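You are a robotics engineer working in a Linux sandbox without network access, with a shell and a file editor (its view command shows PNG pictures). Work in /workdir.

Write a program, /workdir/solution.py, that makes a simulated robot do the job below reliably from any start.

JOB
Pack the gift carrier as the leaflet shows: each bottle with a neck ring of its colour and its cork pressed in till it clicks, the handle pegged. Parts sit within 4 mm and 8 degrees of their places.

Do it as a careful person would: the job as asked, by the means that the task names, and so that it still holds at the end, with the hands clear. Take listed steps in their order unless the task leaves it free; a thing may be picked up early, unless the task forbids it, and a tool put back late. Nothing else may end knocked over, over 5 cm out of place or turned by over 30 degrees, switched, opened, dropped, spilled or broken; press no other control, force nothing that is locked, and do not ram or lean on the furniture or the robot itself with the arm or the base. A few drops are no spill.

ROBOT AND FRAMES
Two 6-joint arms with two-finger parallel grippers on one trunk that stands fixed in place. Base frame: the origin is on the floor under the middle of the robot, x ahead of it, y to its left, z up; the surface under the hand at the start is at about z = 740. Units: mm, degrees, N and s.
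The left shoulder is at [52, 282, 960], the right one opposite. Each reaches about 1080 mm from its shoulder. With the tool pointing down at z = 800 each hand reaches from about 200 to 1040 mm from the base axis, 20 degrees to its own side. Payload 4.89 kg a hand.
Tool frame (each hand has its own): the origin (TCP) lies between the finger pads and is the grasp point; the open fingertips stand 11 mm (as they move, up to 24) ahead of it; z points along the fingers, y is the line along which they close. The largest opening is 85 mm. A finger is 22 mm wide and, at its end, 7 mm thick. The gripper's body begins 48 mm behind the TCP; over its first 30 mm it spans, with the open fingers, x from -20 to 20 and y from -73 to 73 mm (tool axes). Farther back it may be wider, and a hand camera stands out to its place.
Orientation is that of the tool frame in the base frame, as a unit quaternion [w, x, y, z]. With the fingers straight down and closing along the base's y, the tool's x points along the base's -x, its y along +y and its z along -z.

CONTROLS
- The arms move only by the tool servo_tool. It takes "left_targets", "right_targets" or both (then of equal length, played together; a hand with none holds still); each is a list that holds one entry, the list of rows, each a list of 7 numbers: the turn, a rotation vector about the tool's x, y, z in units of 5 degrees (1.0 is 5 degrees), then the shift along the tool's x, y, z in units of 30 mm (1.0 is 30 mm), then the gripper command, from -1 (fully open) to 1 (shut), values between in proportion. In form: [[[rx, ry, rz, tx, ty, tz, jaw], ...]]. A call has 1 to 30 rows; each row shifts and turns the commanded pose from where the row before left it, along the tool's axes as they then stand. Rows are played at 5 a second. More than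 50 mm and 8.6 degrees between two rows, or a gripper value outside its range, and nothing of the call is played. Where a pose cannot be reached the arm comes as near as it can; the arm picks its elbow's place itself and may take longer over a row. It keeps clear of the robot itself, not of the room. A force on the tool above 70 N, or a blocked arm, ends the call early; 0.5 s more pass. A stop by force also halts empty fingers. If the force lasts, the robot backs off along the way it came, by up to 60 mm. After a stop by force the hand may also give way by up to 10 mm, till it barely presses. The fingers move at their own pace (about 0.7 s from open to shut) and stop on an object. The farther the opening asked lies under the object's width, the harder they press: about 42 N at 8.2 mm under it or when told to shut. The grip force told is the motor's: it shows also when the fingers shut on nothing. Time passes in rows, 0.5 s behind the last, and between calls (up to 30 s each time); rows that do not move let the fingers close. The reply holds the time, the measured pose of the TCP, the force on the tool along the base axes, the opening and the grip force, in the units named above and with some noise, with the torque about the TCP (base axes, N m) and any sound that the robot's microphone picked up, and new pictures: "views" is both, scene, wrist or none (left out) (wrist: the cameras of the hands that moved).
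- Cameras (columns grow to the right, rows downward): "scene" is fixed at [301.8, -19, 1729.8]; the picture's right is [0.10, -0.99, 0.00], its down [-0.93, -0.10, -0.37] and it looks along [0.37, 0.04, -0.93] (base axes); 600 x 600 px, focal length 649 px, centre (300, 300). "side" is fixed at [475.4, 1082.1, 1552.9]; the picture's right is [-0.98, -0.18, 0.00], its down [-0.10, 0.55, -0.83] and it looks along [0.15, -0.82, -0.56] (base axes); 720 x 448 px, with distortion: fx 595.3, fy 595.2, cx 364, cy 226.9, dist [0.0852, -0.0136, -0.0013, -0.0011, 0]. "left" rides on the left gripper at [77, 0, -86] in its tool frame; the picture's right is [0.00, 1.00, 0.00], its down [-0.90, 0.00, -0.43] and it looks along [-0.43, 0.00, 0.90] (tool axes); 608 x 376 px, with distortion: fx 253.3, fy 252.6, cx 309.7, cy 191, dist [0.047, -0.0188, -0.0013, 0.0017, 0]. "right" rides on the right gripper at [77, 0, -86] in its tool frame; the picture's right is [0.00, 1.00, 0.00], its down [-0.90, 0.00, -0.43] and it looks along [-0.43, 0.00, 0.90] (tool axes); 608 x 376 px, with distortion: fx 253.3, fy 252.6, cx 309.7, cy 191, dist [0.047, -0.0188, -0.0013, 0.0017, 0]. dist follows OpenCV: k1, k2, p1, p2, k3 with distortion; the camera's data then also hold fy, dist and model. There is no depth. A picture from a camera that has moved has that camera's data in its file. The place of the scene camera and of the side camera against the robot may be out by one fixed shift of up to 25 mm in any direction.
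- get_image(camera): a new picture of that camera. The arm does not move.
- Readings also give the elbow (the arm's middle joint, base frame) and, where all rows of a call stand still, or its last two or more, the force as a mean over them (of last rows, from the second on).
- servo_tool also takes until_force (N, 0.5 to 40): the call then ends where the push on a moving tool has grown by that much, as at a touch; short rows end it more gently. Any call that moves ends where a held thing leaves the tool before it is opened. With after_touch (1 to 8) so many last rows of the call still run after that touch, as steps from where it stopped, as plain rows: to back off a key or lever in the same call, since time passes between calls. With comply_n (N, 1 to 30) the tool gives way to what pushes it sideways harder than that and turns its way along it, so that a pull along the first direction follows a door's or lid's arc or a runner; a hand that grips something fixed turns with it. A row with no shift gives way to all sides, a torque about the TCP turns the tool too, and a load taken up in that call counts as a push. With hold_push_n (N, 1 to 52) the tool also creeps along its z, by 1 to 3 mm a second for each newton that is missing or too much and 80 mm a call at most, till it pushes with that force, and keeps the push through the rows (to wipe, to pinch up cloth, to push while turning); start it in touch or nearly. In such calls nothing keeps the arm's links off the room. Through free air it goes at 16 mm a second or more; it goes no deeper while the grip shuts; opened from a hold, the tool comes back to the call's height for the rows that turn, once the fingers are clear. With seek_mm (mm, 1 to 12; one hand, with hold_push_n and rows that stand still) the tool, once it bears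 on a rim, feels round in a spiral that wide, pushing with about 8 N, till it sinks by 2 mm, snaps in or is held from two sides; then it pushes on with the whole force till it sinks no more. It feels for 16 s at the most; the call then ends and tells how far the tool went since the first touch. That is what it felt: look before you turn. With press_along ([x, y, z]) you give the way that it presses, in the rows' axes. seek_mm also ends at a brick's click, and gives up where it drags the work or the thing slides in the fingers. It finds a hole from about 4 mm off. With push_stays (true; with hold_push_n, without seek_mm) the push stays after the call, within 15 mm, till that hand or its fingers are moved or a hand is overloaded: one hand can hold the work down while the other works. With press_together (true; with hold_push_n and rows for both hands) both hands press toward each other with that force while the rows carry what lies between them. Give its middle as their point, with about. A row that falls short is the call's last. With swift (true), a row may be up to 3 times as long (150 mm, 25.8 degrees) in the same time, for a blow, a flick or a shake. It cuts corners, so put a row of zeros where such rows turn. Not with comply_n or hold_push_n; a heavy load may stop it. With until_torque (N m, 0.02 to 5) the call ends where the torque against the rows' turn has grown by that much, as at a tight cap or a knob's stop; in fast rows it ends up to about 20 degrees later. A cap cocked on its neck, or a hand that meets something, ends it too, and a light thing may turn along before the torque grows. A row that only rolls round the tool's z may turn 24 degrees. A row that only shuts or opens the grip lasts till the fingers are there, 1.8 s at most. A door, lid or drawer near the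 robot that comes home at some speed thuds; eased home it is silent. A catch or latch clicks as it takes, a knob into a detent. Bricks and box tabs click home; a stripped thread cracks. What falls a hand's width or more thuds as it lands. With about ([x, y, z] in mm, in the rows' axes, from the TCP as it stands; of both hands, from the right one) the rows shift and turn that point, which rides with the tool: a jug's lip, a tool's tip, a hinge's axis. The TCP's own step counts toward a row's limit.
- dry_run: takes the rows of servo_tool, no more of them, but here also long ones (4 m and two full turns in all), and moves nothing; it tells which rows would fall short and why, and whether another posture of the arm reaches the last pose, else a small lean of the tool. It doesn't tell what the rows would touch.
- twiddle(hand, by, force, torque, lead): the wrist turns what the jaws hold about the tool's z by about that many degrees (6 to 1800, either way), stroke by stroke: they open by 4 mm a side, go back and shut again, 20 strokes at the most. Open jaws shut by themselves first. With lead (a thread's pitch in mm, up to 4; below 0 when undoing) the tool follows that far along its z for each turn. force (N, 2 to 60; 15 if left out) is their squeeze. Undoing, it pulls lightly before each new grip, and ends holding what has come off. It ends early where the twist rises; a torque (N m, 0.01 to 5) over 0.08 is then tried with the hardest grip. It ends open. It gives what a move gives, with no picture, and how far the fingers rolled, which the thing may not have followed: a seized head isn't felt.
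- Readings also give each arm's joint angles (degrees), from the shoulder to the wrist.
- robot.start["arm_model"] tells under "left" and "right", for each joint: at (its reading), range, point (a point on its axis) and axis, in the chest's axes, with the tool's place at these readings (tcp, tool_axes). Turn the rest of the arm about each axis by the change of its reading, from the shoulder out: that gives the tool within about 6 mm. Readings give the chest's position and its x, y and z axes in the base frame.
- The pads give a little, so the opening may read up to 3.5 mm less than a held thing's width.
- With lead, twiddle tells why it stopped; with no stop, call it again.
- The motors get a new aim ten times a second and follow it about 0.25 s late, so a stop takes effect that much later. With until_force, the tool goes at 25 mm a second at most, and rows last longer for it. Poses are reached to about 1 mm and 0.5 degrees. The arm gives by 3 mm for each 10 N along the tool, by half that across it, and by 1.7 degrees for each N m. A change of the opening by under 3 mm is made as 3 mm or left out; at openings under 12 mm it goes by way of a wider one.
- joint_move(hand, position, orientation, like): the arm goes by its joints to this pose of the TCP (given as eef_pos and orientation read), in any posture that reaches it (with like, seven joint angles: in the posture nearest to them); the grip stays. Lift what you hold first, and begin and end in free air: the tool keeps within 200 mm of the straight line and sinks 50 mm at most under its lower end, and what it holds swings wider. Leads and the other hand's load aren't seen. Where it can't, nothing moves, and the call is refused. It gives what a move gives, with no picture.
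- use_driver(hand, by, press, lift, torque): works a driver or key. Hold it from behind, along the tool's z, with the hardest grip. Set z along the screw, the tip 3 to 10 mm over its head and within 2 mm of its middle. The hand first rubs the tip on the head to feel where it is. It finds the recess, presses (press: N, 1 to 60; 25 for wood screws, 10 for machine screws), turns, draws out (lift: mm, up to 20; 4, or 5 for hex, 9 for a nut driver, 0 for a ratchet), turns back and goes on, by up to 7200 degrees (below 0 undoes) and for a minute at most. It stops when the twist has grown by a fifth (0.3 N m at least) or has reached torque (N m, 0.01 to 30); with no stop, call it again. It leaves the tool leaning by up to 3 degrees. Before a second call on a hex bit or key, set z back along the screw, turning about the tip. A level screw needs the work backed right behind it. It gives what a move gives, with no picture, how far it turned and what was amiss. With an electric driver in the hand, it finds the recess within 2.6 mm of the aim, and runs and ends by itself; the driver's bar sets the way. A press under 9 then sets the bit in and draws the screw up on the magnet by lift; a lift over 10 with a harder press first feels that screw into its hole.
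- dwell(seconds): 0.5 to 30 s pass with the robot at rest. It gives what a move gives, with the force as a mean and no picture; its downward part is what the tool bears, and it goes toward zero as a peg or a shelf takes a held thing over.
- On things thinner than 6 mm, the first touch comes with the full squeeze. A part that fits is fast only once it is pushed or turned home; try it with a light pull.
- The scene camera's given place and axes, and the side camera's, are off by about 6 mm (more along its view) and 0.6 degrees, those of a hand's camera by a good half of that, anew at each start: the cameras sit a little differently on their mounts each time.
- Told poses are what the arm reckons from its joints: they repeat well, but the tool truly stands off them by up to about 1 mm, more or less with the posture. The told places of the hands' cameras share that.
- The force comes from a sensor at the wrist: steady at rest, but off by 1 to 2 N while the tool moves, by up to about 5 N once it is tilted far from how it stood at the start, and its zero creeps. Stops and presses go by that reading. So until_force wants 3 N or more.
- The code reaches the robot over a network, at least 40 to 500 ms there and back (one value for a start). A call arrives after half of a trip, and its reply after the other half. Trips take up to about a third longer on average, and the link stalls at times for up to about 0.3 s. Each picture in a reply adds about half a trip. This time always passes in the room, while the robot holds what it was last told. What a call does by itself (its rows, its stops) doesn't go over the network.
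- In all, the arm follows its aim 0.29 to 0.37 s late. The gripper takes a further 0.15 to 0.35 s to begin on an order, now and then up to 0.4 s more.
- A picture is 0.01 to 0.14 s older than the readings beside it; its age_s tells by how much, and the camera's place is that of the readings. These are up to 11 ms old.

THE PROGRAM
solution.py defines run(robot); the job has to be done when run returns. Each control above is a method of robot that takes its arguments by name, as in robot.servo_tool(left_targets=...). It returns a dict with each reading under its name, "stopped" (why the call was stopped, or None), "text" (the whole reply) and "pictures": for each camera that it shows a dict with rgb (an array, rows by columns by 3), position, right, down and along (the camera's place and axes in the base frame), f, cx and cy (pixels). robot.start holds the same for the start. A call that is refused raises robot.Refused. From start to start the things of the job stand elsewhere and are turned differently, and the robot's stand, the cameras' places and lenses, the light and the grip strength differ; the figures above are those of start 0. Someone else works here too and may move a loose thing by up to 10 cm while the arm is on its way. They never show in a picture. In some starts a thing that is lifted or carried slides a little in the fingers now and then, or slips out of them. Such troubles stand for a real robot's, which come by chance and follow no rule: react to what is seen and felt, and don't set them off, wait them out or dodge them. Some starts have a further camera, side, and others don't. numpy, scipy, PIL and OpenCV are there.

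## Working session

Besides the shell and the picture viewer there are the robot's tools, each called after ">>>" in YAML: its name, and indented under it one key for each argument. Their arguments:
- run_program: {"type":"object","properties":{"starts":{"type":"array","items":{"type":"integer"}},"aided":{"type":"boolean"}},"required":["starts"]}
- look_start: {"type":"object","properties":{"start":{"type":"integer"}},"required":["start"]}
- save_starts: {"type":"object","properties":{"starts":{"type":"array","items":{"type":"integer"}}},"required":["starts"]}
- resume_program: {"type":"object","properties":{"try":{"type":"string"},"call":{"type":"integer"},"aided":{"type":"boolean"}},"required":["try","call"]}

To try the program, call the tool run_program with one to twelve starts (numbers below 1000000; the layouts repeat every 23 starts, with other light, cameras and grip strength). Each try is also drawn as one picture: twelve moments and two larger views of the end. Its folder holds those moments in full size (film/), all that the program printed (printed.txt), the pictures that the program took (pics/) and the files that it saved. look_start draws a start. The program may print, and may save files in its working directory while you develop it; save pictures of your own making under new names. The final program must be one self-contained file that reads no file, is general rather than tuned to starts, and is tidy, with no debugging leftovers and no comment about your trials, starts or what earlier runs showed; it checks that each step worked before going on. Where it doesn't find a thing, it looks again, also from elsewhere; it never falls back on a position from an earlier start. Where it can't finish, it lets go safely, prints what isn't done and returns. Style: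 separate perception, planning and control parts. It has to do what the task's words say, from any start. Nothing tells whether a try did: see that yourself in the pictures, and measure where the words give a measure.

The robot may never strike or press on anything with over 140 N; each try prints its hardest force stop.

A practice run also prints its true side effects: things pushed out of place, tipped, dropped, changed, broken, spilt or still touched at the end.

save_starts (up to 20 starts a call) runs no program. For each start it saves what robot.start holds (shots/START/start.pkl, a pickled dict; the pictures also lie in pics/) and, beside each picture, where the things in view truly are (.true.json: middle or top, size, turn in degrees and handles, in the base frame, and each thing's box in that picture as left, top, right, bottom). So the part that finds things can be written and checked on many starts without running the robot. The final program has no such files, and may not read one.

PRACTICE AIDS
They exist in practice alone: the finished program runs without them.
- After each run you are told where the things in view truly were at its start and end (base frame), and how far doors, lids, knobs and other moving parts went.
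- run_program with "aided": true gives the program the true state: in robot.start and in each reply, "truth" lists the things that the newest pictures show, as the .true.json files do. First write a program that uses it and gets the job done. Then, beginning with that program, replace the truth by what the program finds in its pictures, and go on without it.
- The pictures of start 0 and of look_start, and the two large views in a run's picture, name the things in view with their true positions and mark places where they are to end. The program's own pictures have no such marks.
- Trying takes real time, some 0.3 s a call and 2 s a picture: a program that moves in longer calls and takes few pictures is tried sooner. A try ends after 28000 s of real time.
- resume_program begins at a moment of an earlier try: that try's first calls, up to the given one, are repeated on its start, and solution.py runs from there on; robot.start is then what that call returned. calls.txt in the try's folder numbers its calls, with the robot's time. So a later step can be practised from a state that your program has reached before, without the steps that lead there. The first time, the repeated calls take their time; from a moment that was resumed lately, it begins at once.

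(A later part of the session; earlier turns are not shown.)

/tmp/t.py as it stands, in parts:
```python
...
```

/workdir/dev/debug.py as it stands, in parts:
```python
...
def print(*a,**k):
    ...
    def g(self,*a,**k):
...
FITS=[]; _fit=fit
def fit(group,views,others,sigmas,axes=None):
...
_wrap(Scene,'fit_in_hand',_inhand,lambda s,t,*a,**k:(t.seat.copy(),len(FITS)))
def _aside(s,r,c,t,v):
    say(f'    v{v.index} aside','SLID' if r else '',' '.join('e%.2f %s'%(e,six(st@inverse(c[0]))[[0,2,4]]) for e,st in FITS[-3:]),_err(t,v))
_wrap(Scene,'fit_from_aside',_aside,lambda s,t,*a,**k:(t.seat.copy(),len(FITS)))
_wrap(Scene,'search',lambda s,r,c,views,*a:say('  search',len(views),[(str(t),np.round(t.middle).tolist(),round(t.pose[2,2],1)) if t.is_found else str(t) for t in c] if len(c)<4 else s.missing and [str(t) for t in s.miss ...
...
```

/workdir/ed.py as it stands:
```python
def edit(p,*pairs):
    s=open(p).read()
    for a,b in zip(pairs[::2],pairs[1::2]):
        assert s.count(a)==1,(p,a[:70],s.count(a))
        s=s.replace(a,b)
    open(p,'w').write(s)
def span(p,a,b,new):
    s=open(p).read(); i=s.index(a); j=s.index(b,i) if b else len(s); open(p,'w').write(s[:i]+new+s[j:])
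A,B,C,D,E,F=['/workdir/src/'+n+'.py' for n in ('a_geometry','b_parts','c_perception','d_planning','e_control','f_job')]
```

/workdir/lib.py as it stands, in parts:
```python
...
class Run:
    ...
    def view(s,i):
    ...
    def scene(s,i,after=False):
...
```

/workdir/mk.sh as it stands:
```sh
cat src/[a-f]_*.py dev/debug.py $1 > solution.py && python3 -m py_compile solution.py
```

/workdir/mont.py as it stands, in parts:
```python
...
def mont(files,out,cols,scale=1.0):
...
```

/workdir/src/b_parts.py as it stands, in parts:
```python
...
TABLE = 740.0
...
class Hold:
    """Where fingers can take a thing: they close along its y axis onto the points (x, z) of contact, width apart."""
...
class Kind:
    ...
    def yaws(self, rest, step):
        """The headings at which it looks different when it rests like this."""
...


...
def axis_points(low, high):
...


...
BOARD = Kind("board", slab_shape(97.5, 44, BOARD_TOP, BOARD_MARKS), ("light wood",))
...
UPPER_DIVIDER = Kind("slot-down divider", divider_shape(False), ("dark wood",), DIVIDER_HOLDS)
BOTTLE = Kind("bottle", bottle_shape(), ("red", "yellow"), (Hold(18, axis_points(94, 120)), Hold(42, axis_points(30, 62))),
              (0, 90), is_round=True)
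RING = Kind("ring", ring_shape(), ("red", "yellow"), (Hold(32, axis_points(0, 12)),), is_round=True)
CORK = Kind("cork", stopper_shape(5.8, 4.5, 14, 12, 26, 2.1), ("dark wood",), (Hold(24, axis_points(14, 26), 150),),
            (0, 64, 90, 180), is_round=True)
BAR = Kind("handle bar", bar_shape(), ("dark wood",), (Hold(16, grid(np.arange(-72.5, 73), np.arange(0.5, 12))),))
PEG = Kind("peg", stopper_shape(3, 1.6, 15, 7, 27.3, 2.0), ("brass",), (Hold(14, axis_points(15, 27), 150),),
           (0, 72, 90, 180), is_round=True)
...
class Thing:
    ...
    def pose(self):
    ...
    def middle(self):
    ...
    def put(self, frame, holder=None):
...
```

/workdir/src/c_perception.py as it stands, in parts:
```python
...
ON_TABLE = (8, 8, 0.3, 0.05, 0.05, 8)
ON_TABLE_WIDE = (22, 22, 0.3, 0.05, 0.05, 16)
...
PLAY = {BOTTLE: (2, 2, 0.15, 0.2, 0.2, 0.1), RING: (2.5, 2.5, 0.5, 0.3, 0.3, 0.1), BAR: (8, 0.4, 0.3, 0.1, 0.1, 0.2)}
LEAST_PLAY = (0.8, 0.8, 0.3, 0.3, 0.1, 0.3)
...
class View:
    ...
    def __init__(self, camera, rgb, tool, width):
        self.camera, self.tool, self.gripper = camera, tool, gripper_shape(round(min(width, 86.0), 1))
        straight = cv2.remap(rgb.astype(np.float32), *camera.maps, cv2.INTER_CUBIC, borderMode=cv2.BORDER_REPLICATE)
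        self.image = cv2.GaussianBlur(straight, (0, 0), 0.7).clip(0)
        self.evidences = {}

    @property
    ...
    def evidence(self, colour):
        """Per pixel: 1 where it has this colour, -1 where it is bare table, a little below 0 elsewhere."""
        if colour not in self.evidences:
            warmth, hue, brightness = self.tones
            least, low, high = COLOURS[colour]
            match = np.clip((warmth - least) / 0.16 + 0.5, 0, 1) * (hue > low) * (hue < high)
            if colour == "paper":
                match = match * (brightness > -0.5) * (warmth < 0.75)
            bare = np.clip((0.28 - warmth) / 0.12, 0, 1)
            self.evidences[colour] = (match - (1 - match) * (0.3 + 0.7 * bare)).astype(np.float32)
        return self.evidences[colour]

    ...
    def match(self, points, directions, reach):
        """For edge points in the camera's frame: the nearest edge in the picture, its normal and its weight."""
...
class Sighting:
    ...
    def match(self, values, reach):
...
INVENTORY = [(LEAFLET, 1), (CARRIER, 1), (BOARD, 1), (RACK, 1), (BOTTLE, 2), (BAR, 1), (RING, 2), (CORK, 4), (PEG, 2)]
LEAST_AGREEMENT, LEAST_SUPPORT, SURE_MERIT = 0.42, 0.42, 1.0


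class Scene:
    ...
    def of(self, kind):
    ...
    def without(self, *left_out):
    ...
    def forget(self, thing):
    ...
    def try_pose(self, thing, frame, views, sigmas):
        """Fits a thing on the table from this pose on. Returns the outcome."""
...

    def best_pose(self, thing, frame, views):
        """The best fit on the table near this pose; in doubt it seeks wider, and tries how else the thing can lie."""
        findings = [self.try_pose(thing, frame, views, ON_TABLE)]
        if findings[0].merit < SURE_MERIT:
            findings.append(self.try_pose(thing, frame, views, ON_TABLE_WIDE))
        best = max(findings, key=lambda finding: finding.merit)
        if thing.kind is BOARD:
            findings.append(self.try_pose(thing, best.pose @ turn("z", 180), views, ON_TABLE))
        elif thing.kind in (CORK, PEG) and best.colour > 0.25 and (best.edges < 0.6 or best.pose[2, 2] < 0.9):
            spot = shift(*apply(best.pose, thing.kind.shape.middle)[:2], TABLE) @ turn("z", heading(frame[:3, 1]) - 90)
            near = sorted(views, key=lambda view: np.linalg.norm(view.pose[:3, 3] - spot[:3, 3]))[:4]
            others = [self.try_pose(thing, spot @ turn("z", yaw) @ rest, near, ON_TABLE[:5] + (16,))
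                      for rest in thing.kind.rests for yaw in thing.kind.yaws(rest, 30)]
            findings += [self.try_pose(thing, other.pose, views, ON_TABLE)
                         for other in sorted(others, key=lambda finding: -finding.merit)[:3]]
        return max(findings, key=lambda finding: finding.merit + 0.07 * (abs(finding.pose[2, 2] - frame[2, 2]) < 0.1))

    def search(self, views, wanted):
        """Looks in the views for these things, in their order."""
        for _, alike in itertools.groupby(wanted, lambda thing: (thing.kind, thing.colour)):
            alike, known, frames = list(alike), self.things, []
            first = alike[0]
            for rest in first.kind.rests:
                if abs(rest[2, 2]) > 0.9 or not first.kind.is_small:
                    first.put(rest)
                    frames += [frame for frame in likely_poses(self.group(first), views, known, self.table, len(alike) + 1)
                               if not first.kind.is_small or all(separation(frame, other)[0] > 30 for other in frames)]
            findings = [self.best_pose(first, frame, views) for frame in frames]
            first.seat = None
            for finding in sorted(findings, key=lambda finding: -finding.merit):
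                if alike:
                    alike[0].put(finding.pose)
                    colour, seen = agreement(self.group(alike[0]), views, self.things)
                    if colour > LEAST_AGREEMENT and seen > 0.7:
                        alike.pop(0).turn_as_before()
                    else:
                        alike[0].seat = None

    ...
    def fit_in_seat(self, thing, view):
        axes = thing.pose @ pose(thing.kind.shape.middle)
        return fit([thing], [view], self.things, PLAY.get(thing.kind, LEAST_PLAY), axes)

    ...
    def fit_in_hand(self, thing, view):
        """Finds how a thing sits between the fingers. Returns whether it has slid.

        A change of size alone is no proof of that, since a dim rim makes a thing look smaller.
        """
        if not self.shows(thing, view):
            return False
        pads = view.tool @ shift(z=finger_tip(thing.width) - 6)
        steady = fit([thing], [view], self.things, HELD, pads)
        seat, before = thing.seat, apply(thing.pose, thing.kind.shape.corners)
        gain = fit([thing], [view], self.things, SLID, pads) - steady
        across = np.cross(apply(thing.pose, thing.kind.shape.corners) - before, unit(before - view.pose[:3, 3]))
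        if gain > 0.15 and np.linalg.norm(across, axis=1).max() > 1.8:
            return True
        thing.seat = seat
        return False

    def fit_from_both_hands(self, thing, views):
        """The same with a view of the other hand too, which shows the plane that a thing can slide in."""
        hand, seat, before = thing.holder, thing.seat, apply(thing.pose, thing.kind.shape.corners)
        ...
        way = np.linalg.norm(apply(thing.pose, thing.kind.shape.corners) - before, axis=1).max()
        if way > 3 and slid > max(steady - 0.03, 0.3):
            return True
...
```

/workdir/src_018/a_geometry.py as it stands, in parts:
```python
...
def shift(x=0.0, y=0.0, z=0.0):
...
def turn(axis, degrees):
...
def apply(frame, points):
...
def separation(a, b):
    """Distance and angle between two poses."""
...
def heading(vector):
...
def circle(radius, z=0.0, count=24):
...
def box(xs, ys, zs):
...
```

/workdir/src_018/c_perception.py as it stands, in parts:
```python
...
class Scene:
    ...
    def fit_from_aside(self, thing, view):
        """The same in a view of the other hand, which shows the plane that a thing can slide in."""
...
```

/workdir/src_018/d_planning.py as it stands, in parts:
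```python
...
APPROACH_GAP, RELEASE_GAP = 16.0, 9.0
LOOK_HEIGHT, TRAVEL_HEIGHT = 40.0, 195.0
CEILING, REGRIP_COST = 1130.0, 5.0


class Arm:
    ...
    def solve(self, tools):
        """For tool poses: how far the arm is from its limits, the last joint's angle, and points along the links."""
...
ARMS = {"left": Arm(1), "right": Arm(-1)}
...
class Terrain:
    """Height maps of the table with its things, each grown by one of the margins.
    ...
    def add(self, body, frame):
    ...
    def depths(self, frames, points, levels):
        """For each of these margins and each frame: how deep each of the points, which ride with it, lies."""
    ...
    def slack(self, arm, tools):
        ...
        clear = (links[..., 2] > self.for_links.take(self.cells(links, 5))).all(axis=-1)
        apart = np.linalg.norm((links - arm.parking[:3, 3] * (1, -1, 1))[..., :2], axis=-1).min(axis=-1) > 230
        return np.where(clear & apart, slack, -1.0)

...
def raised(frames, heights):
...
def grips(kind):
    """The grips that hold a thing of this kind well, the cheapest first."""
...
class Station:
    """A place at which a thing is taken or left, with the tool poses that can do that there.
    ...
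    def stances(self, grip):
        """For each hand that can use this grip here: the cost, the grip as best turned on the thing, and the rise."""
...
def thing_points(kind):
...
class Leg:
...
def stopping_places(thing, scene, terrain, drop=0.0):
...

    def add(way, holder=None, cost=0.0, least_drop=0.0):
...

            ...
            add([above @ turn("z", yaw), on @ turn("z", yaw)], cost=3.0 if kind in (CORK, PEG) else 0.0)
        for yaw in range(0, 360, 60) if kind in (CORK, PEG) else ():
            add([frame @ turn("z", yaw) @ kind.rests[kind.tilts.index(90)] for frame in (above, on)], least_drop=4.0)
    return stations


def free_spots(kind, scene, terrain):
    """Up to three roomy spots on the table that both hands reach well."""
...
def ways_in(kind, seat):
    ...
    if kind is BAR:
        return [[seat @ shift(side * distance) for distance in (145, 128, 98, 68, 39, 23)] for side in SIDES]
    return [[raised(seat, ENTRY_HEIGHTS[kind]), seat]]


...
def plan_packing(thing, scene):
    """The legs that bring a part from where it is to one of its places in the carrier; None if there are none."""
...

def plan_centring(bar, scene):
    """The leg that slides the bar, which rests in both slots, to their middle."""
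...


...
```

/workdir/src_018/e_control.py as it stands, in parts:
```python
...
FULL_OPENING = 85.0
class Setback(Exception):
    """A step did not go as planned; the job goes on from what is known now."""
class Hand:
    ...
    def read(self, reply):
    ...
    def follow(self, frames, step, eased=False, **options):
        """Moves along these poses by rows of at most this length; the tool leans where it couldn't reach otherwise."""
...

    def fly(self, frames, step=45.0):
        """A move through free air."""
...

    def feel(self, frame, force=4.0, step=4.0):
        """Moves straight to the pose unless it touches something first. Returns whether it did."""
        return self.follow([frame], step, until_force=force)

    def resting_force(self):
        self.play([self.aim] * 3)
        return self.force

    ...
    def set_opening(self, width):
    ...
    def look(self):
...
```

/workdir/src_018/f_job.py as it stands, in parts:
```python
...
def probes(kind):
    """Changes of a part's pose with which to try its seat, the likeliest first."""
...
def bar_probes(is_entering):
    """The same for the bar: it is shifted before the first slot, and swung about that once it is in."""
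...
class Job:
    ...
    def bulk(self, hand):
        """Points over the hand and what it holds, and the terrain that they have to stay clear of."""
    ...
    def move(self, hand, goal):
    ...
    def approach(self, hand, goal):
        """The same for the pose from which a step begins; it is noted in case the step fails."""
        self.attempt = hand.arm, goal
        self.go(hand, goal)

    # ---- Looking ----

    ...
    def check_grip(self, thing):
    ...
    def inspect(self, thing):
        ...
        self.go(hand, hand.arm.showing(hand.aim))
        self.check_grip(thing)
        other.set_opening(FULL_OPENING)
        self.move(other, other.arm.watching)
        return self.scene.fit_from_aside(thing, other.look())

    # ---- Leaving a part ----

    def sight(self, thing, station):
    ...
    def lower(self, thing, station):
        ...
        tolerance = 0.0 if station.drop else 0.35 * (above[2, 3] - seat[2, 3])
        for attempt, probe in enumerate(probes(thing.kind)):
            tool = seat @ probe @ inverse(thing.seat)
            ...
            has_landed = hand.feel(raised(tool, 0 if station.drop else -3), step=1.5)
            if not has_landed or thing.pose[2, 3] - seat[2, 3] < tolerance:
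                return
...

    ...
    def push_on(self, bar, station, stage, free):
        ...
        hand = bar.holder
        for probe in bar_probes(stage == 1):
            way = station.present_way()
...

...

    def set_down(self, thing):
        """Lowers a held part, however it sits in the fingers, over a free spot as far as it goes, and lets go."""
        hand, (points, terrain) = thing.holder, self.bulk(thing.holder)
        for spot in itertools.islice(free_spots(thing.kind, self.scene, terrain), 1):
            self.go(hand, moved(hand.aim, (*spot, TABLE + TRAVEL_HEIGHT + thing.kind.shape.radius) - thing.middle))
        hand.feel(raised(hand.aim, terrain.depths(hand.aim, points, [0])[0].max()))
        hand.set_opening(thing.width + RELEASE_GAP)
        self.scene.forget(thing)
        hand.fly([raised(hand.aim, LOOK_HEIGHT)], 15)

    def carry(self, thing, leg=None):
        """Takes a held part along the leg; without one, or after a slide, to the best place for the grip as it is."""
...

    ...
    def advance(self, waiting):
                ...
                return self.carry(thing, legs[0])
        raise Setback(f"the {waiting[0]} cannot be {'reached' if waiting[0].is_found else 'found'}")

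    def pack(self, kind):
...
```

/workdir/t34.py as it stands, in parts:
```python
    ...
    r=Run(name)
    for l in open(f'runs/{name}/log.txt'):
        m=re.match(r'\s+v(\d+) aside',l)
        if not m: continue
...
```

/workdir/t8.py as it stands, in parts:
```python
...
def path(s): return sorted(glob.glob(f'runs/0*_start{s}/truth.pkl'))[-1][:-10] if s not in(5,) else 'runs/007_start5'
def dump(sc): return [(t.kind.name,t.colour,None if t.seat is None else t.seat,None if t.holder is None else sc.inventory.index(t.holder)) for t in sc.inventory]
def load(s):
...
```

```bash
cd /workdir && export OMP_NUM_THREADS=1; sed -i 's/019_start0/020_start0/; s/\[:110\]/[28:130]/' /tmp/t.py; python3 /tmp/t.py
```

```text
25 of 300
17 [ 455. -130.  772.] s30 r [278. 256. 387.] z [893. 811.] len 299 |  row 17 (row 17: the arm would meet the robot's body; short by 38.0 mm and 0.0 degrees; no clear postu
11 [ 390.  263. 1050.] s172 r [345. 254. 318.] z [1173. 1138.] len 641 |  row 11, 12, 13, 14, 15, 16, 17 (row 11: the arm would meet the other arm; short by 31.0 mm and 4.0 de
14 [385. 262. 917.] s198 r [352. 260. 331.] z [1090. 1061.] len 615 |  row 14, 15, 16, 17 (row 14: the arm would meet the other arm; short by 25.0 mm and 0.0 degrees; no cl
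17 [386. 200. 770.] s287 r [257. 186. 281.] z [908. 847.] len 526 |  row 17 (row 17: the arm would meet the robot's body; short by 13.0 mm and 0.0 degrees; no clear postu
11 [ 434.  128. 1050.] s179 r [303. 219. 313.] z [1178. 1147.] len 556 |  row 11, 12, 13, 14, 15, 16, 17 (row 11: the arm would meet the robot's body; short by 4.0 mm and 2.0 
15 [471. 295. 872.] s70 r [495. 399. 451.] z [1006. 1018.] len 743 |  row 15, 16, 17 (row 15: the arm would meet the other arm; short by 29.0 mm and 0.0 degrees; no clear 
15 [478. 267. 872.] s192 r [373. 302. 375.] z [996. 931.] len 621 |  row 15, 16, 17 (row 15: the arm would meet the other arm; short by 28.0 mm and 0.0 degrees; no clear 
16 [481. 253. 824.] s120 r [384. 305. 379.] z [959. 904.] len 623 |  row 16, 17 (row 16: the arm would meet the other arm; short by 7.0 mm and 0.0 degrees; another postur
11 [ 525.  253. 1050.] s115 r [452. 363. 428.] z [1170. 1135.] len 698 |  row 11, 12, 13, 14, 15, 16, 17 (row 11: the arm would meet the robot's body; short by 15.0 mm and 2.0
15 [387. 256. 859.] s82 r [465. 374. 426.] z [1028. 1064.] len 731 |  row 15, 16, 17 (row 15: the arm would meet the other arm; short by 18.0 mm and 0.0 degrees; no clear 
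17 [417. 259. 760.] s63 r [304. 240. 325.] z [902. 832.] len 571 |  row 17 (row 17: the arm would meet the robot's body; short by 18.0 mm and 0.0 degrees; no clear postu
17 [384. -23. 778.] s42 r [298. 278. 408.] z [905. 822.] len 262 |  row 17 (row 17: the arm would meet the robot's body; short by 30.0 mm and 0.0 degrees; no clear postu
16 [410. 222. 812.] s177 r [399. 304. 372.] z [990. 992.] len 636 |  row 16, 17 (row 16: the arm would meet the other arm; short by 37.0 mm and 0.0 degrees; no clear post
17 [414. 123. 768.] s211 r [231. 198. 320.] z [890. 807.] len 431 |  row 17 (row 17: the arm would meet the robot's body; short by 44.0 mm and 0.0 degrees; no clear postu
14 [395. 286. 919.] s77 r [458. 363. 413.] z [1068. 1094.] len 736 |  row 14, 15, 16, 17 (row 14: the arm would meet the other arm; short by 34.0 mm and 0.0 degrees; no cl
17 [398.  15. 784.] s115 r [221. 195. 327.] z [934. 860.] len 335 |  row 17 (row 17: the arm would meet the robot's body; short by 4.0 mm and 0.0 degrees; no clear postur
17 [385. 234. 766.] s21 r [254. 203. 306.] z [906. 827.] len 508 |  row 17 (row 17: the arm would meet the robot's body; short by 28.0 mm and 0.0 degrees; another postur
17 [419. 207. 785.] s282 r [264. 216. 320.] z [917. 837.] len 502 |  row 17 (row 17: the arm would meet the robot's body; short by 4.0 mm and 0.0 degrees; no clear postur
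14 [438. 285. 919.] s159 r [401. 311. 376.] z [1076. 1042.] len 654 |  row 14, 15, 16, 17 (row 14: the arm would meet the other arm; short by 16.0 mm and 0.0 degrees; no cl
12 [ 462. -250. 1008.] s139 r [348. 287. 409.] z [1122. 1117.] len 359 |  row 12, 13, 14, 15, 16, 17 (row 12: the arm would meet the robot's body; short by 39.0 mm and 2.0 deg
14 [411. 104. 923.] s208 r [317. 227. 314.] z [1039. 1056.] len 556 |  row 14, 15, 16, 17 (row 14: the arm would meet the other arm; short by 26.0 mm and 0.0 degrees; no cl
11 [ 477.  227. 1050.] s165 r [389. 302. 373.] z [1164. 1126.] len 648 |  row 11, 15, 16, 17 (row 11: the arm would meet the robot's body; short by 21.0 mm and 3.0 degrees; no
14 [381. 278. 915.] s46 r [269. 213. 297.] z [1033.  954.] len 552 |  row 14, 15, 16, 17 (row 14: the arm would meet the other arm; short by 13.0 mm and 0.0 degrees; no cl
14 [435. 255. 917.] s110 r [341. 264. 341.] z [1057. 1000.] len 594 |  row 14, 15, 16, 17 (row 14: the arm would meet the other arm; short by 7.0 mm and 0.0 degrees; no cle
11 [ 560.   46. 1050.] s203 r [419. 334. 424.] z [1172. 1152.] len 589 |  row 11, 12, 13, 14, 15, 16, 17 (row 11: the arm would meet the robot's body; short by 4.0 mm and 3.0 
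[[162.0, 881.0, 335.0], [176.0, 920.0, 421.0], [193.0, 924.0, 410.0], [194.0, 920.0, 436.0], [198.0, 924.0, 477.0], [203.0, 917.0, 376.0], [204.0, 923.0, 419.0], [208.0, 908.0, 415.0], [208.0, 876.0, 380.0], [209.0, 908.0, 406.0], [213.0, 871.0, 370.0], [217.0, 907.0, 536.0]]
```

```bash
cd /workdir && export OMP_NUM_THREADS=1; cat > /tmp/t.py <<'EOF'
import sys; sys.path.insert(0,'/workdir')
from lib import *
import re
out=pickle.load(open('runs/020_start0/dry.pkl','rb')); arm=ARMS['right']
G=[];Bd=[]
for T,fr,r in out:
    if 'every row' in r: G+=list(fr[1:])
    else:
        k=int(re.search(r'rows? (\d+)',r)[1]); G+=list(fr[1:k]); Bd.append((fr[k],'other' if 'other arm' in r[:140] else 'body',float(re.search(r'short by ([\d.]+)',r)[1])))
G=np.array(G); LG=arm.solve(G)[2]
low=[(T,w,s) for T,w,s in Bd if w=='body' and T[2,3]<800]
for T,w,s in low: L=arm.solve(T[None])[2][0]; print('low',s,L[1].round(),L[3].round())
m=(LG[:,1,2]<865); I=np.argsort(LG[m][:,1,0])[:14]; print([LG[m][i,1].round().tolist() for i in I])
Lp=ARMS['left'].solve(ARMS['left'].parking[None])[2][0]; print(Lp.round())
for P in ((60,300,960),(100,300,1050),(150,330,1050),(200,350,1050)):
    f=lambda L:np.linalg.norm((L[...,:4,:]-P)[...,:2],axis=-1).min(-1)
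    b=np.array([f(arm.solve(T[None])[2][0]) for T,w,s in Bd if w=='other']); g=f(LG)
    print(P,np.sort(b).round(),[(t,round((g<t).mean(),3)) for t in (250,300,350)])
for T,w,s in Bd:
    if w=='body' and T[2,3]>800:
        L=arm.solve(T[None])[2][0]; el=L[3]+(L[6]-L[3])/.6; print('high',s,el.round(),round(heading(L[3]-arm.shoulder)),L[1].round())
el=LG[:,3]+(LG[:,6]-LG[:,3])/.6; h=np.degrees(np.arctan2(*(LG[:,3]-arm.shoulder)[:,1::-1].T)); print(np.percentile(h,[50,90,99,100]))
EOF
python3 /tmp/t.py
```

```text
low 38.0 [ 198. -162.  811.] [ 274. -273.  811.]
low 13.0 [156. 102. 847.] [277.  45. 847.]
low 18.0 [197. 136. 832.] [316.  74. 832.]
low 30.0 [ 194. -198.  822.] [ 257. -317.  822.]
low 44.0 [197. -18. 807.] [304. -99. 807.]
low 4.0 [172. -92. 860.] [ 272. -181.  860.]
low 28.0 [190.  71. 827.] [306.   4. 827.]
low 4.0 [206.  63. 837.] [320.  -9. 837.]
[[181.0, -133.0, 865.0], [197.0, -18.0, 854.0], [198.0, -162.0, 857.0], [210.0, 120.0, 805.0], [210.0, 120.0, 851.0], [215.0, 116.0, 823.0], [219.0, -213.0, 858.0], [220.0, 15.0, 838.0], [220.0, -205.0, 824.0], [226.0, -198.0, 858.0], [226.0, -39.0, 860.0], [229.0, 115.0, 857.0], [232.0, 19.0, 843.0], [232.0, -9.0, 848.0]]
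[[ 440.  540. 1332.]
 [ 360.  480. 1332.]
 [ 320.  533. 1332.]
 [ 279.  586. 1332.]
 [ 217.  539. 1339.]
 [ 155.  492. 1347.]
 [  93.  445. 1354.]]
(60, 300, 960) [124. 142. 158. 165. 169. 173. 185. 186. 190. 195. 206. 211.] [(250, np.float64(0.042)), (300, np.float64(0.076)), (350, np.float64(0.147))]
(100, 300, 1050) [ 84. 102. 118. 129. 137. 139. 148. 151. 155. 155. 173. 178.] [(250, np.float64(0.068)), (300, np.float64(0.112)), (350, np.float64(0.197))]
(150, 330, 1050) [ 51.  59.  84.  86. 107. 108. 119. 122. 139. 140. 141. 146.] [(250, np.float64(0.072)), (300, np.float64(0.137)), (350, np.float64(0.222))]
(200, 350, 1050) [ 48.  61.  61.  69.  70.  74.  83. 112. 116. 118. 136. 157.] [(250, np.float64(0.089)), (300, np.float64(0.153)), (350, np.float64(0.245))]
high 4.0 [ 148. -258. 1343.] 61 [ 192.  104. 1147.]
high 15.0 [ 210. -156. 1257.] 60 [ 278.  234. 1135.]
high 39.0 [  90. -400. 1384.] 33 [ 256. -130. 1117.]
high 21.0 [ 184. -180. 1289.] 63 [ 228.  198. 1126.]
high 4.0 [ 196. -263. 1331.] 49 [ 322.   89. 1152.]
[29.74 51.77 62.77 68.38]
```

```bash
cd /workdir && cat > /tmp/e2.py <<'EOF'
import sys; sys.path.insert(0,'/workdir')
from ed import *
edit(C,
"        self.evidences = {}\n","        self.last_evidence = {}\n",
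"        if colour not in self.evidences:","        if colour not in self.last_evidence:",
"""            self.evidences[colour] = (match - (1 - match) * (0.3 + 0.7 * bare)).astype(np.float32)
        return self.evidences[colour]""","""            self.last_evidence = {colour: (match - (1 - match) * (0.3 + 0.7 * bare)).astype(np.float32)}
        return self.last_evidence[colour]""",
"LEAST_AGREEMENT, LEAST_SUPPORT, SURE_MERIT = 0.42, 0.42, 1.0\n","LEAST_AGREEMENT, LEAST_SUPPORT, SURE_MERIT = 0.42, 0.42, 1.0\nLEAST_GAIN, SURE_GAIN = 0.15, 0.3\n",
"""        axes = thing.pose @ pose(thing.kind.shape.middle)
        return fit([thing], [view], self.things, PLAY.get(thing.kind, LEAST_PLAY), axes)""",
"""        play = LEAST_PLAY if thing.kind is BAR and thing.is_home else PLAY.get(thing.kind, LEAST_PLAY)
        return fit([thing], [view], self.things, play, thing.pose @ pose(thing.kind.shape.middle))""",
"""        if gain > 0.15 and np.linalg.norm(across, axis=1).max() > 1.8:
            return True
        thing.seat = seat
        return False
""","""        gain *= np.linalg.norm(across, axis=1).max() > 1.8
        if gain < SURE_GAIN:
            thing.seat = seat
        return gain > (LEAST_GAIN if thing.tries < 2 else SURE_GAIN)
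""",
"Returns whether it has slid.\n\n        A change","Returns whether it seems to have slid.\n\n        A change",
"        if way > 3 and slid > max(steady - 0.03, 0.3):","        if slid > max(steady + (-0.03 if way > 3 else 0.08), 0.3):")
span(C,"    def best_pose(","    def search(",'''    def best_pose(self, thing, frame, views):
        """The best fit on the table near this pose; in doubt it seeks wider, and tries how else the thing can lie."""
        findings = [self.try_pose(thing, frame, views, ON_TABLE)]
        if findings[0].merit < SURE_MERIT:
            findings.append(self.try_pose(thing, frame, views, ON_TABLE_WIDE))
        best = max(findings, key=lambda finding: finding.merit)
        if thing.kind is BOARD:
            findings.append(self.try_pose(thing, best.pose @ turn("z", 180), views, ON_TABLE))
        elif thing.kind in (CORK, PEG) and best.colour > 0.25:
            findings += self.other_rests(thing, best, views)
        return max(findings, key=lambda finding: finding.merit + 0.07 * (abs(finding.pose[2, 2] - frame[2, 2]) < 0.1))

    def other_rests(self, thing, found, views):
        """Fits of a cork or peg that rests otherwise than found. One view can't tell on which end it stands."""
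        is_standing, is_single = abs(found.pose[2, 2]) > 0.9, len(views) == 1
        rests = thing.kind.rests
        if is_standing and (found.colour > 0.7 if is_single else found.edges > 0.6):
            rests = [rest for rest in rests if not is_single and rest[2, 2] * found.pose[2, 2] < -0.9]
        spot = shift(*apply(found.pose, thing.kind.shape.middle)[:2], TABLE) @ turn("z", heading(found.pose[:3, 1]) - 90)
        near = sorted(views, key=lambda view: np.linalg.norm(view.pose[:3, 3] - spot[:3, 3]))[:4]
        rough = [self.try_pose(thing, spot @ turn("z", yaw) @ rest, near, ON_TABLE[:5] + (16,))
                 for rest in rests for yaw in thing.kind.yaws(rest, 30)]
        return [self.try_pose(thing, finding.pose, views, ON_TABLE)
                for finding in sorted(rough, key=lambda finding: -finding.merit)[:3]]

''')
edit(D,
"""        apart = np.linalg.norm((links - arm.parking[:3, 3] * (1, -1, 1))[..., :2], axis=-1).min(axis=-1) > 230
        return np.where(clear & apart, slack, -1.0)""",
"""        clear &= ((links[..., 0] > STAND_FRONT) | (links[..., 2] > STAND_TOP)).all(axis=-1)
        for other_arm in (arm.parking[:2, 3] * (1, -1), (60, -300 * arm.side)):
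            clear &= np.linalg.norm(links[..., :2] - other_arm, axis=-1).min(axis=-1) > 230
        return np.where(clear, slack, -1.0)""",
"CEILING, REGRIP_COST = 1130.0, 5.0\n","CEILING, REGRIP_COST = 1130.0, 5.0\nSTAND_FRONT, STAND_TOP = 235.0, 875.0\n",
"(145, 128, 98, 68, 39, 23)","(145, 135, 126, 98, 68, 39, 29, 23)",
'''def plan_centring(''','''def plan_setting_down(thing, points, scene):
    """The tool pose, tilted as it is, at which the hand and its load (these points) come lowest over a free spot."""
    hand, terrain = thing.holder, Terrain(scene, thing)
    tools = np.array([shift(*spot) @ turn("z", yaw) @ shift(*-thing.middle[:2]) @ hand.aim
                      for spot in [*free_spots(thing.kind, scene, terrain), thing.middle[:2]]
                      for yaw in range(0, 360, 30)])
    tools = raised(tools, terrain.depths(tools, points, [0])[0].max(axis=-1))
    slack = np.min([terrain.slack(hand.arm, raised(tools, height)) for height in (0, TRAVEL_HEIGHT)], axis=0)
    return tools[np.argmax(np.minimum(slack, 60) - 100 * (slack < 0) - 3 * tools[:, 2, 3])]


def plan_centring(''')
edit(E,
'''        """Moves straight to the pose unless it touches something first. Returns whether it did."""
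        return self.follow([frame], step, until_force=force)
''','''        """Moves straight to the pose unless it touches something first. Returns whether it did."""
        has_touched = self.follow([frame], step, until_force=force)
        if not has_touched:
            self.check_arrival(frame)
        return has_touched
''',
'''    def fly(self''','''    def check_arrival(self, frame):
        if separation(self.pose, frame)[0] > 8:
            raise Setback(f"the {self.name} hand falls short of its goal")

    def fly(self''')
edit(F,
'''        self.attempt = hand.arm, goal
        self.go(hand, goal)
''','''        self.attempt = hand.arm, goal
        self.go(hand, goal)
        hand.check_arrival(goal)
''',
'''        self.check_grip(thing)
        other.set_opening(FULL_OPENING)
        self.move(other, other.arm.watching)
        return self.scene.fit_from_aside(thing, other.look())
''','''        other.set_opening(FULL_OPENING)
        self.move(other, other.arm.watching)
        views = [other.look(), hand.look()]
        self.check_grip(thing)
        return self.scene.fit_from_both_hands(thing, views)
''',
'''        for attempt, probe in enumerate(probes(thing.kind)):''','''        for attempt, probe in enumerate(probes(thing.kind)[:7 if thing.tries == 1 else None]):''',
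"            if not has_landed or thing.pose[2, 3] - seat[2, 3] < tolerance:","            if not has_landed or station.holder is None or thing.pose[2, 3] - seat[2, 3] < tolerance:",
"        for probe in bar_probes(stage == 1):","        for probe in bar_probes(stage < 3)[:1 if bar.tries == 1 else None]:",
'''        raise Setback(f"the {waiting[0]} cannot be {'reached' if waiting[0].is_found else 'found'}")
''','''        if not waiting[0].is_found:
            raise Setback(f"the {waiting[0]} cannot be found")
        if waiting[0].holder is None:
            self.scene.forget(waiting[0])
        raise Setback(f"the {waiting[0]} cannot be reached")
''')
span(F,"    def set_down(","    def carry(",'''    def set_down(self, thing):
        """Lowers a held part, however it sits in the fingers, over a free spot as far as it goes, and lets go."""
        hand = thing.holder
        tool = plan_setting_down(thing, self.bulk(hand)[0], self.scene)
        self.go(hand, raised(tool, LOOK_HEIGHT))
        hand.feel(tool)
        hand.set_opening(thing.width + RELEASE_GAP)
        self.scene.forget(thing)
        hand.fly([raised(hand.aim, LOOK_HEIGHT)], 15)

''')
edit('/workdir/dev/debug.py',"def _aside(s,r,c,t,v):\n","def _aside(s,r,c,t,v):\n    v=v[0]\n","'fit_from_aside'","'fit_from_both_hands'","for e,st in FITS[-3:]","for e,st in (FITS[-4],FITS[-1])")
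EOF
python3 /tmp/e2.py && cat > t35.py <<'EOF'
from lib import *
import lib
# upright / upside-down discrimination
def show_all(sc,t,frame,views):
    f=sc.try_pose(t,frame,views,ON_TABLE); o=sc.other_rests(t,f,views)
    return 'first %.0f e%.2f c%.2f m%.2f | '%(f.pose[2,2],f.edges,f.colour,f.merit)+' '.join('%.1f e%.2f c%.2f m%.2f'%(g.pose[2,2],g.edges,g.colour,g.merit) for g in o[:1])
r=Run('018_start58')
for idx,at in (((95,96,97),98),((104,105,106),107)):
    sc=r.scene(at); t=min(sc.of(CORK),key=lambda t:np.linalg.norm(t.middle[:2]-r.log[at]['tool'][:2,3])); m=t.middle
    print('upside-down cork',show_all(sc,t,shift(m[0],m[1],TABLE),[r.view(i) for i in idx]))
for n in sys.argv[1:]:
    r=Run(n); sc=r.scene(14); V=[r.view(i) for i in range(14)]
    for t in sc.of(CORK)[:2]+sc.of(PEG):
        p=t.pose; near=sorted(V,key=lambda v:np.linalg.norm(v.tool[:3,3]-p[:3,3]))[:3]
        print(n[9:],t,show_all(sc,t,p,V),'  //3 ',show_all(sc,t,p,near)); t.put(p)
EOF
export OMP_NUM_THREADS=1; python3 t35.py 018_start52 018_start54 018_start57
```

```text
upside-down cork first 1 e0.63 c0.70 m1.08 | -1.0 e0.85 c0.86 m1.37
upside-down cork first 1 e0.48 c0.66 m0.95 | -1.0 e0.81 c0.92 m1.41
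52 cork first 1 e0.81 c0.89 m1.38 | -1.0 e0.19 c0.59 m0.70   //3  first 1 e0.82 c0.92 m1.41 | -1.0 e0.30 c0.77 m0.95
52 cork first 1 e0.81 c0.85 m1.33 | -1.0 e0.32 c0.51 m0.70   //3  first 1 e0.91 c0.83 m1.38 | -1.0 e0.33 c0.66 m0.85
52 peg first 1 e0.73 c0.72 m1.15 | -1.0 e0.40 c0.50 m0.74   //3  first 1 e0.73 c0.82 m1.26 | -1.0 e0.33 c0.75 m0.95
52 peg first 1 e0.78 c0.66 m1.13 | -1.0 e0.44 c0.45 m0.71   //3  first 1 e0.79 c0.77 m1.24 | -1.0 e0.42 c0.65 m0.90
54 cork first 1 e0.84 c0.89 m1.39 | -1.0 e0.39 c0.61 m0.84   //3  first 1 e0.94 c0.89 m1.45 | -1.0 e0.47 c0.80 m1.08
54 cork first 1 e0.85 c0.85 m1.36 | -1.0 e0.33 c0.50 m0.70   //3  first 1 e0.93 c0.84 m1.40 | -1.0 e0.37 c0.71 m0.93
54 peg first 1 e0.87 c0.74 m1.26 | -1.0 e0.46 c0.52 m0.79   //3  first 1 e0.88 c0.74 m1.27 | -1.0 e0.46 c0.56 m0.84
54 peg first 1 e0.85 c0.69 m1.20 | -1.0 e0.43 c0.48 m0.74   //3  first 1 e0.86 c0.74 m1.26 | -1.0 e0.46 c0.63 m0.90
57 cork first 1 e0.86 c0.90 m1.41 | -1.0 e0.33 c0.55 m0.75   //3  first 1 e0.91 c0.89 m1.43 | -1.0 e0.37 c0.59 m0.81
57 cork first 1 e0.85 c0.81 m1.32 | -1.0 e0.30 c0.37 m0.56   //3  first 1 e0.91 c0.79 m1.34 | -1.0 e0.39 c0.49 m0.72
57 peg first 1 e0.81 c0.70 m1.18 | -1.0 e0.34 c0.38 m0.59   //3  first 1 e0.84 c0.74 m1.24 | -1.0 e0.48 c0.49 m0.78
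57 peg first 1 e0.75 c0.67 m1.13 | -1.0 e0.35 c0.38 m0.58   //3  first 1 e0.74 c0.71 m1.15 | -1.0 e0.21 c0.56 m0.68
```

```bash
cd /workdir && cat > t36.py <<'EOF'
from lib import *
import re
rng=np.random.default_rng(int(sys.argv[1]))
for name in sys.argv[2:]:
    r=Run(name); L=open(f'runs/{name}/log.txt').read().split('\n'); res=[]
    takes=[(l,int(re.match(r'\s+v(\d+)',L[k+1])[1])) for k,l in enumerate(L) if l.startswith('TAKE') and re.match(r'\s+v(\d+)',L[k+1])]
    for kind in (BOTTLE,RING,CORK,BAR,PEG,PEG):
        c=[(l,i) for l,i in takes if kind.name in l[:24]]
        if not c: continue
        l,i=c[rng.integers(len(c))]; sc=r.scene(i); sc.table=box((380,1250),(-650,750),(0,2000))
        t=min([t for t in sc.of(kind) if t.holder is None],key=lambda t:np.linalg.norm(t.middle[:2]-r.log[i]['tool'][:2,3]),default=None)
        if t is None: continue
        ter=Terrain(sc,t); m=t.middle; k=rng.integers(1,len(kind.rests)) if len(kind.rests)>1 else 0
        for _ in range(50):
            a=rng.uniform(0,6.3); d=rng.uniform(30,90); P=shift(m[0]+d*np.cos(a),m[1]+d*np.sin(a),TABLE)@turn('z',rng.uniform(0,360))@kind.rests[k]
            if ter.depths(raised(P,2),thing_points(kind),[2])[0].max()<=0: break
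        t.put(P); t0=time.time(); legs=plan_packing(t,sc)
        res.append(f'{kind.name[-4:]}{kind.tilts[k]}:'+(f'{len(legs)}' if legs else f'NONE{t.middle[:2].round()}')+f'({time.time()-t0:.0f}s)')
        if not legs: pickle.dump((name,i,sc.inventory.index(t),P),open(f'/tmp/none_{name[9:]}_{len(res)}_{sys.argv[1]}.pkl','wb'))
    print(name[9:],' '.join(res),flush=True)
EOF
export OMP_NUM_THREADS=1; (timeout 560 python3 t36.py 1 018_start{48,49,50,51,52} > /tmp/o1 2>&1 & timeout 560 python3 t36.py 1 018_start{53,54,55,56,58} > /tmp/o2 2>&1; wait); cat /tmp/o1 /tmp/o2
```

```text
48 ttle90:NONE[1013.   55.](6s) ring0:1(2s) cork64:1(3s)  bar0:1(19s) peg90:1(14s) peg90:2(15s)
49 ttle90:2(8s) ring0:1(2s) cork180:2(11s)  bar0:1(17s) peg180:NONE[862. 170.](7s) peg180:NONE[745. 138.](7s)
50 ttle90:NONE[979. 129.](5s) ring0:1(3s) cork180:2(13s)  bar0:1(16s) peg180:NONE[ 890. -338.](7s) peg180:NONE[ 898. -371.](6s)
51 ttle90:2(8s) ring0:1(2s) cork90:1(6s)  bar0:NONE[997. -41.](23s) peg180:NONE[ 875. -225.](7s) peg90:2(13s)
52 ttle90:2(9s) ring0:1(3s) cork90:1(4s)  bar0:1(18s) peg180:NONE[578.  22.](8s) peg72:1(2s)
53 ttle90:2(8s) ring0:1(3s) cork180:2(8s)  bar0:1(12s) peg90:1(4s) peg72:1(4s)
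54 ttle90:NONE[635. -10.](5s) ring0:1(2s) cork180:2(9s)  bar0:2(23s) peg90:2(12s) peg180:NONE[ 895. -215.](8s)
55 ttle90:2(9s) ring0:1(4s) cork180:2(13s)  bar0:1(8s) peg90:1(12s) peg180:NONE[1030. -153.](8s)
56 ttle90:2(8s) ring0:1(2s) cork64:1(3s)  bar0:1(13s) peg72:1(7s) peg180:NONE[956. -11.](7s)
58 ttle90:NONE[878. 129.](5s) ring0:1(2s) cork180:2(11s)  bar0:1(10s) peg90:1(4s) peg180:NONE[907.  17.](8s)
```

```bash
cd /workdir && cat > /tmp/e3.py <<'EOF'
import sys; sys.path.insert(0,'/workdir')
from ed import *
edit(D,'''        for yaw in range(0, 360, 60) if kind in (CORK, PEG) else ():
            add([frame @ turn("z", yaw) @ kind.rests[kind.tilts.index(90)] for frame in (above, on)], least_drop=4.0)
''','''        if kind.is_round and thing.pose[2, 2] < 0.9 and 90 in kind.tilts:
            lying = kind.rests[kind.tilts.index(90)]
            for yaw in range(0, 360, 60):
                add([frame @ turn("z", yaw) @ lying for frame in (above, on)], least_drop=16.0 - lying[2, 3])
''')
edit(B,"Hold(42, axis_points(30, 62))),","Hold(42, axis_points(30, 62), 120)),")
EOF
python3 /tmp/e3.py; cat > t37.py <<'EOF'
from lib import *
for f in sorted(glob.glob('/tmp/none_*.pkl'))[int(sys.argv[1])::2]:
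    name,i,k,P=pickle.load(open(f,'rb')); sc=Run(name).scene(i); t=sc.inventory[k]; t.put(P); t0=time.time(); legs=plan_packing(t,sc)
    st=Station(t.kind,[t.pose],Terrain(sc,t),APPROACH_GAP)
    print(f[10:],t,t.middle.round(),legs and [(l.hand,round(l.cost,1)) for l in legs],'%.0fs'%(time.time()-t0),'' if legs else f'takes {sum(bool(st.stances(g)) for g in grips(t.kind))}/{len(grips(t.kind))} near '+str([(o.kind.name,round(np.linalg.norm((o.middle-t.middle)[:2]))) for o in sorted(sc.without(t),key=lambda o:np.linalg.norm((o.middle-t.middle)[:2]))[:3]]),flush=True)
EOF
export OMP_NUM_THREADS=1; (timeout 560 python3 t37.py 0 > /tmp/o1 2>&1 & timeout 560 python3 t37.py 1 > /tmp/o2 2>&1; wait); cat /tmp/o1 /tmp/o2
```

```text
48_1_1.pkl red bottle [1013.   55.  761.] None 7s takes 0/748 near [('handle bar', 117), ('cork', 166), ('slot-up divider', 186)]
49_6_1.pkl peg [745. 138. 754.] [('right', np.float64(5.6)), ('left', np.float64(6.9))] 10s 
50_5_1.pkl peg [ 890. -338.  754.] [('right', np.float64(5.6)), ('right', np.float64(6.8))] 9s 
51_4_1.pkl handle bar [997. -41. 746.] None 25s takes 0/4307 near [('leaflet', 174), ('peg', 184), ('cork', 249)]
52_5_1.pkl peg [578.  22. 754.] [('left', np.float64(5.6)), ('left', np.float64(6.8))] 10s 
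54_6_1.pkl peg [ 895. -215.  754.] [('right', np.float64(5.6)), ('right', np.float64(6.8))] 9s 
56_6_1.pkl peg [956. -11. 754.] [('right', np.float64(5.7)), ('right', np.float64(7.0))] 10s 
58_6_1.pkl peg [907.  17. 754.] [('right', np.float64(5.6)), ('right', np.float64(6.9))] 10s 
49_5_1.pkl peg [862. 170. 754.] [('right', np.float64(5.8)), ('right', np.float64(6.9))] 9s 
50_1_1.pkl yellow bottle [979. 129. 761.] [('left', np.float64(14.4)), ('right', np.float64(2.7)), ('left', np.float64(3.1))] 25s 
50_6_1.pkl peg [ 898. -371.  754.] [('right', np.float64(5.6)), ('right', np.float64(6.8))] 8s 
51_5_1.pkl peg [ 875. -225.  754.] [('right', np.float64(5.6)), ('right', np.float64(6.8))] 9s 
54_1_1.pkl red bottle [635. -10. 761.] [('left', np.float64(2.6)), ('left', np.float64(3.1)), ('left', np.float64(1.2))] 23s 
55_6_1.pkl peg [1030. -153.  754.] [('right', np.float64(5.8)), ('left', np.float64(6.8))] 10s 
58_1_1.pkl yellow bottle [878. 129. 761.] [('left', np.float64(4.3)), ('right', np.float64(2.7)), ('left', np.float64(1.1))] 24s 
```

```bash
cd /workdir && cat > /tmp/t.py <<'EOF'
import sys; sys.path.insert(0,'/workdir')
from lib import *
o=[]
for f in ('/tmp/none_48_1_1.pkl','/tmp/none_51_4_1.pkl'):
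    name,i,k,P=pickle.load(open(f,'rb')); sc=Run(name).scene(i); t=sc.inventory[k]; old=t.pose; t.put(P)
    h=Terrain(sc).maps[0]; im=cv2.applyColorMap(np.clip(((h-740)/270)**.5*255,0,255).astype(np.uint8),cv2.COLORMAP_JET)
    for a in ARMS.values(): cv2.circle(im,(int(a.shoulder[1]+850),int(a.shoulder[0]-100)),920,(255,255,255),1)
    cv2.circle(im,(int(t.middle[1]+850),int(t.middle[0]-100)),8,(255,255,255),2); cv2.circle(im,(int(old[1,3]+850),int(old[0,3]-100)),8,(0,0,0),2)
    o.append(im[300:1150,450:1300][::-1,::-1].copy())
mont(o,'v/a.png',2)
EOF
python3 /tmp/t.py
```

```text
(no output)
```

View /workdir/v/a.png

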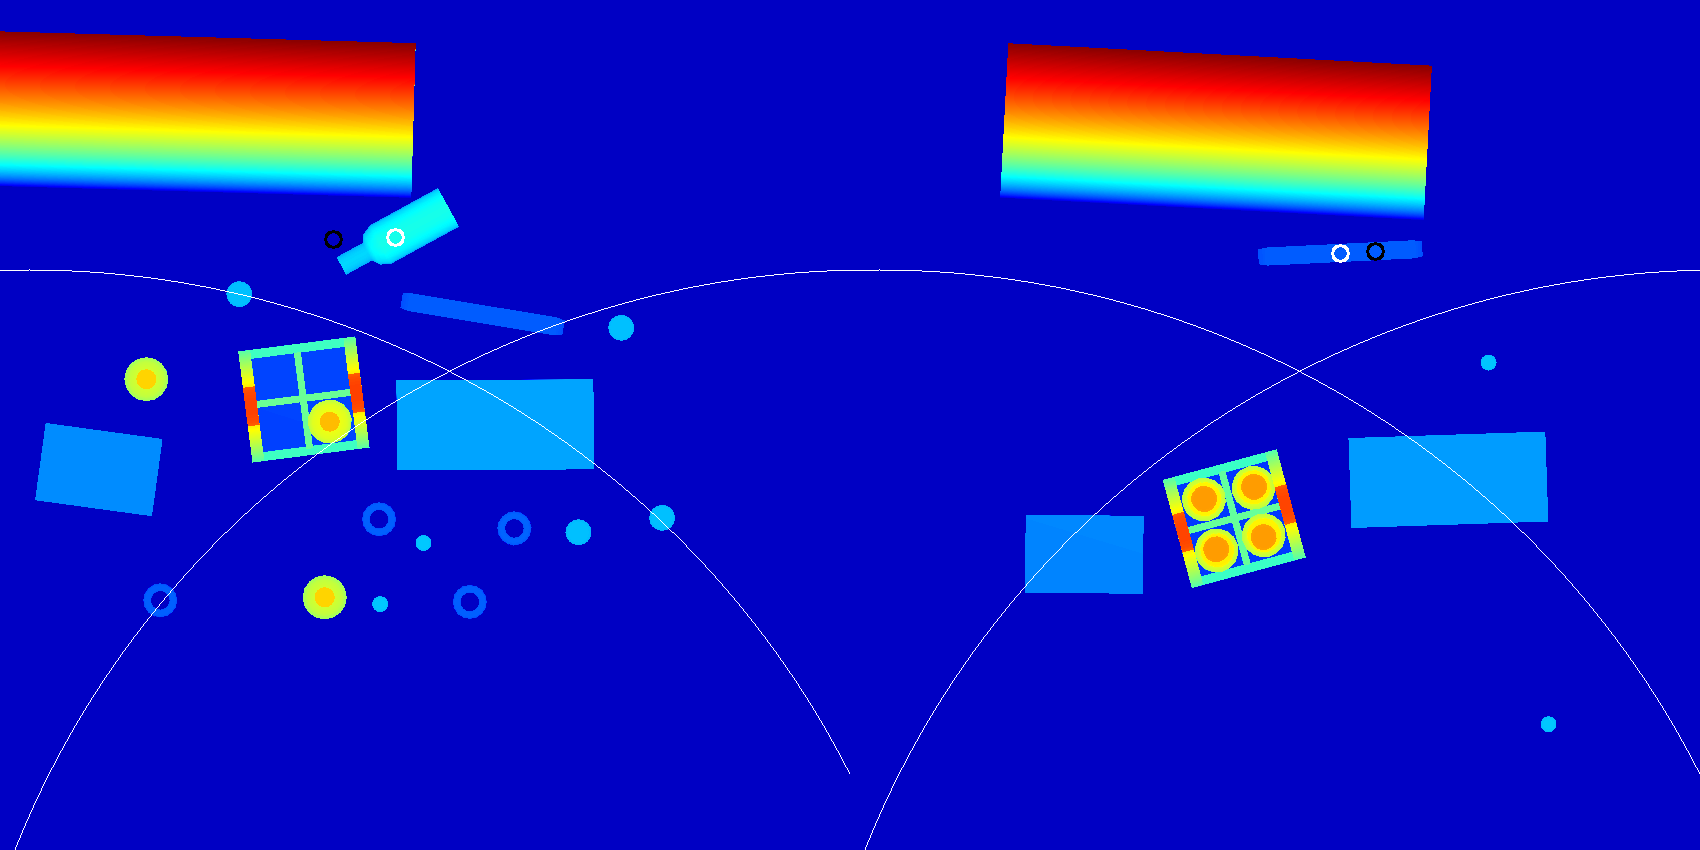

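```bash
cd /workdir && sh mk.sh
```

```text
(no output)
```

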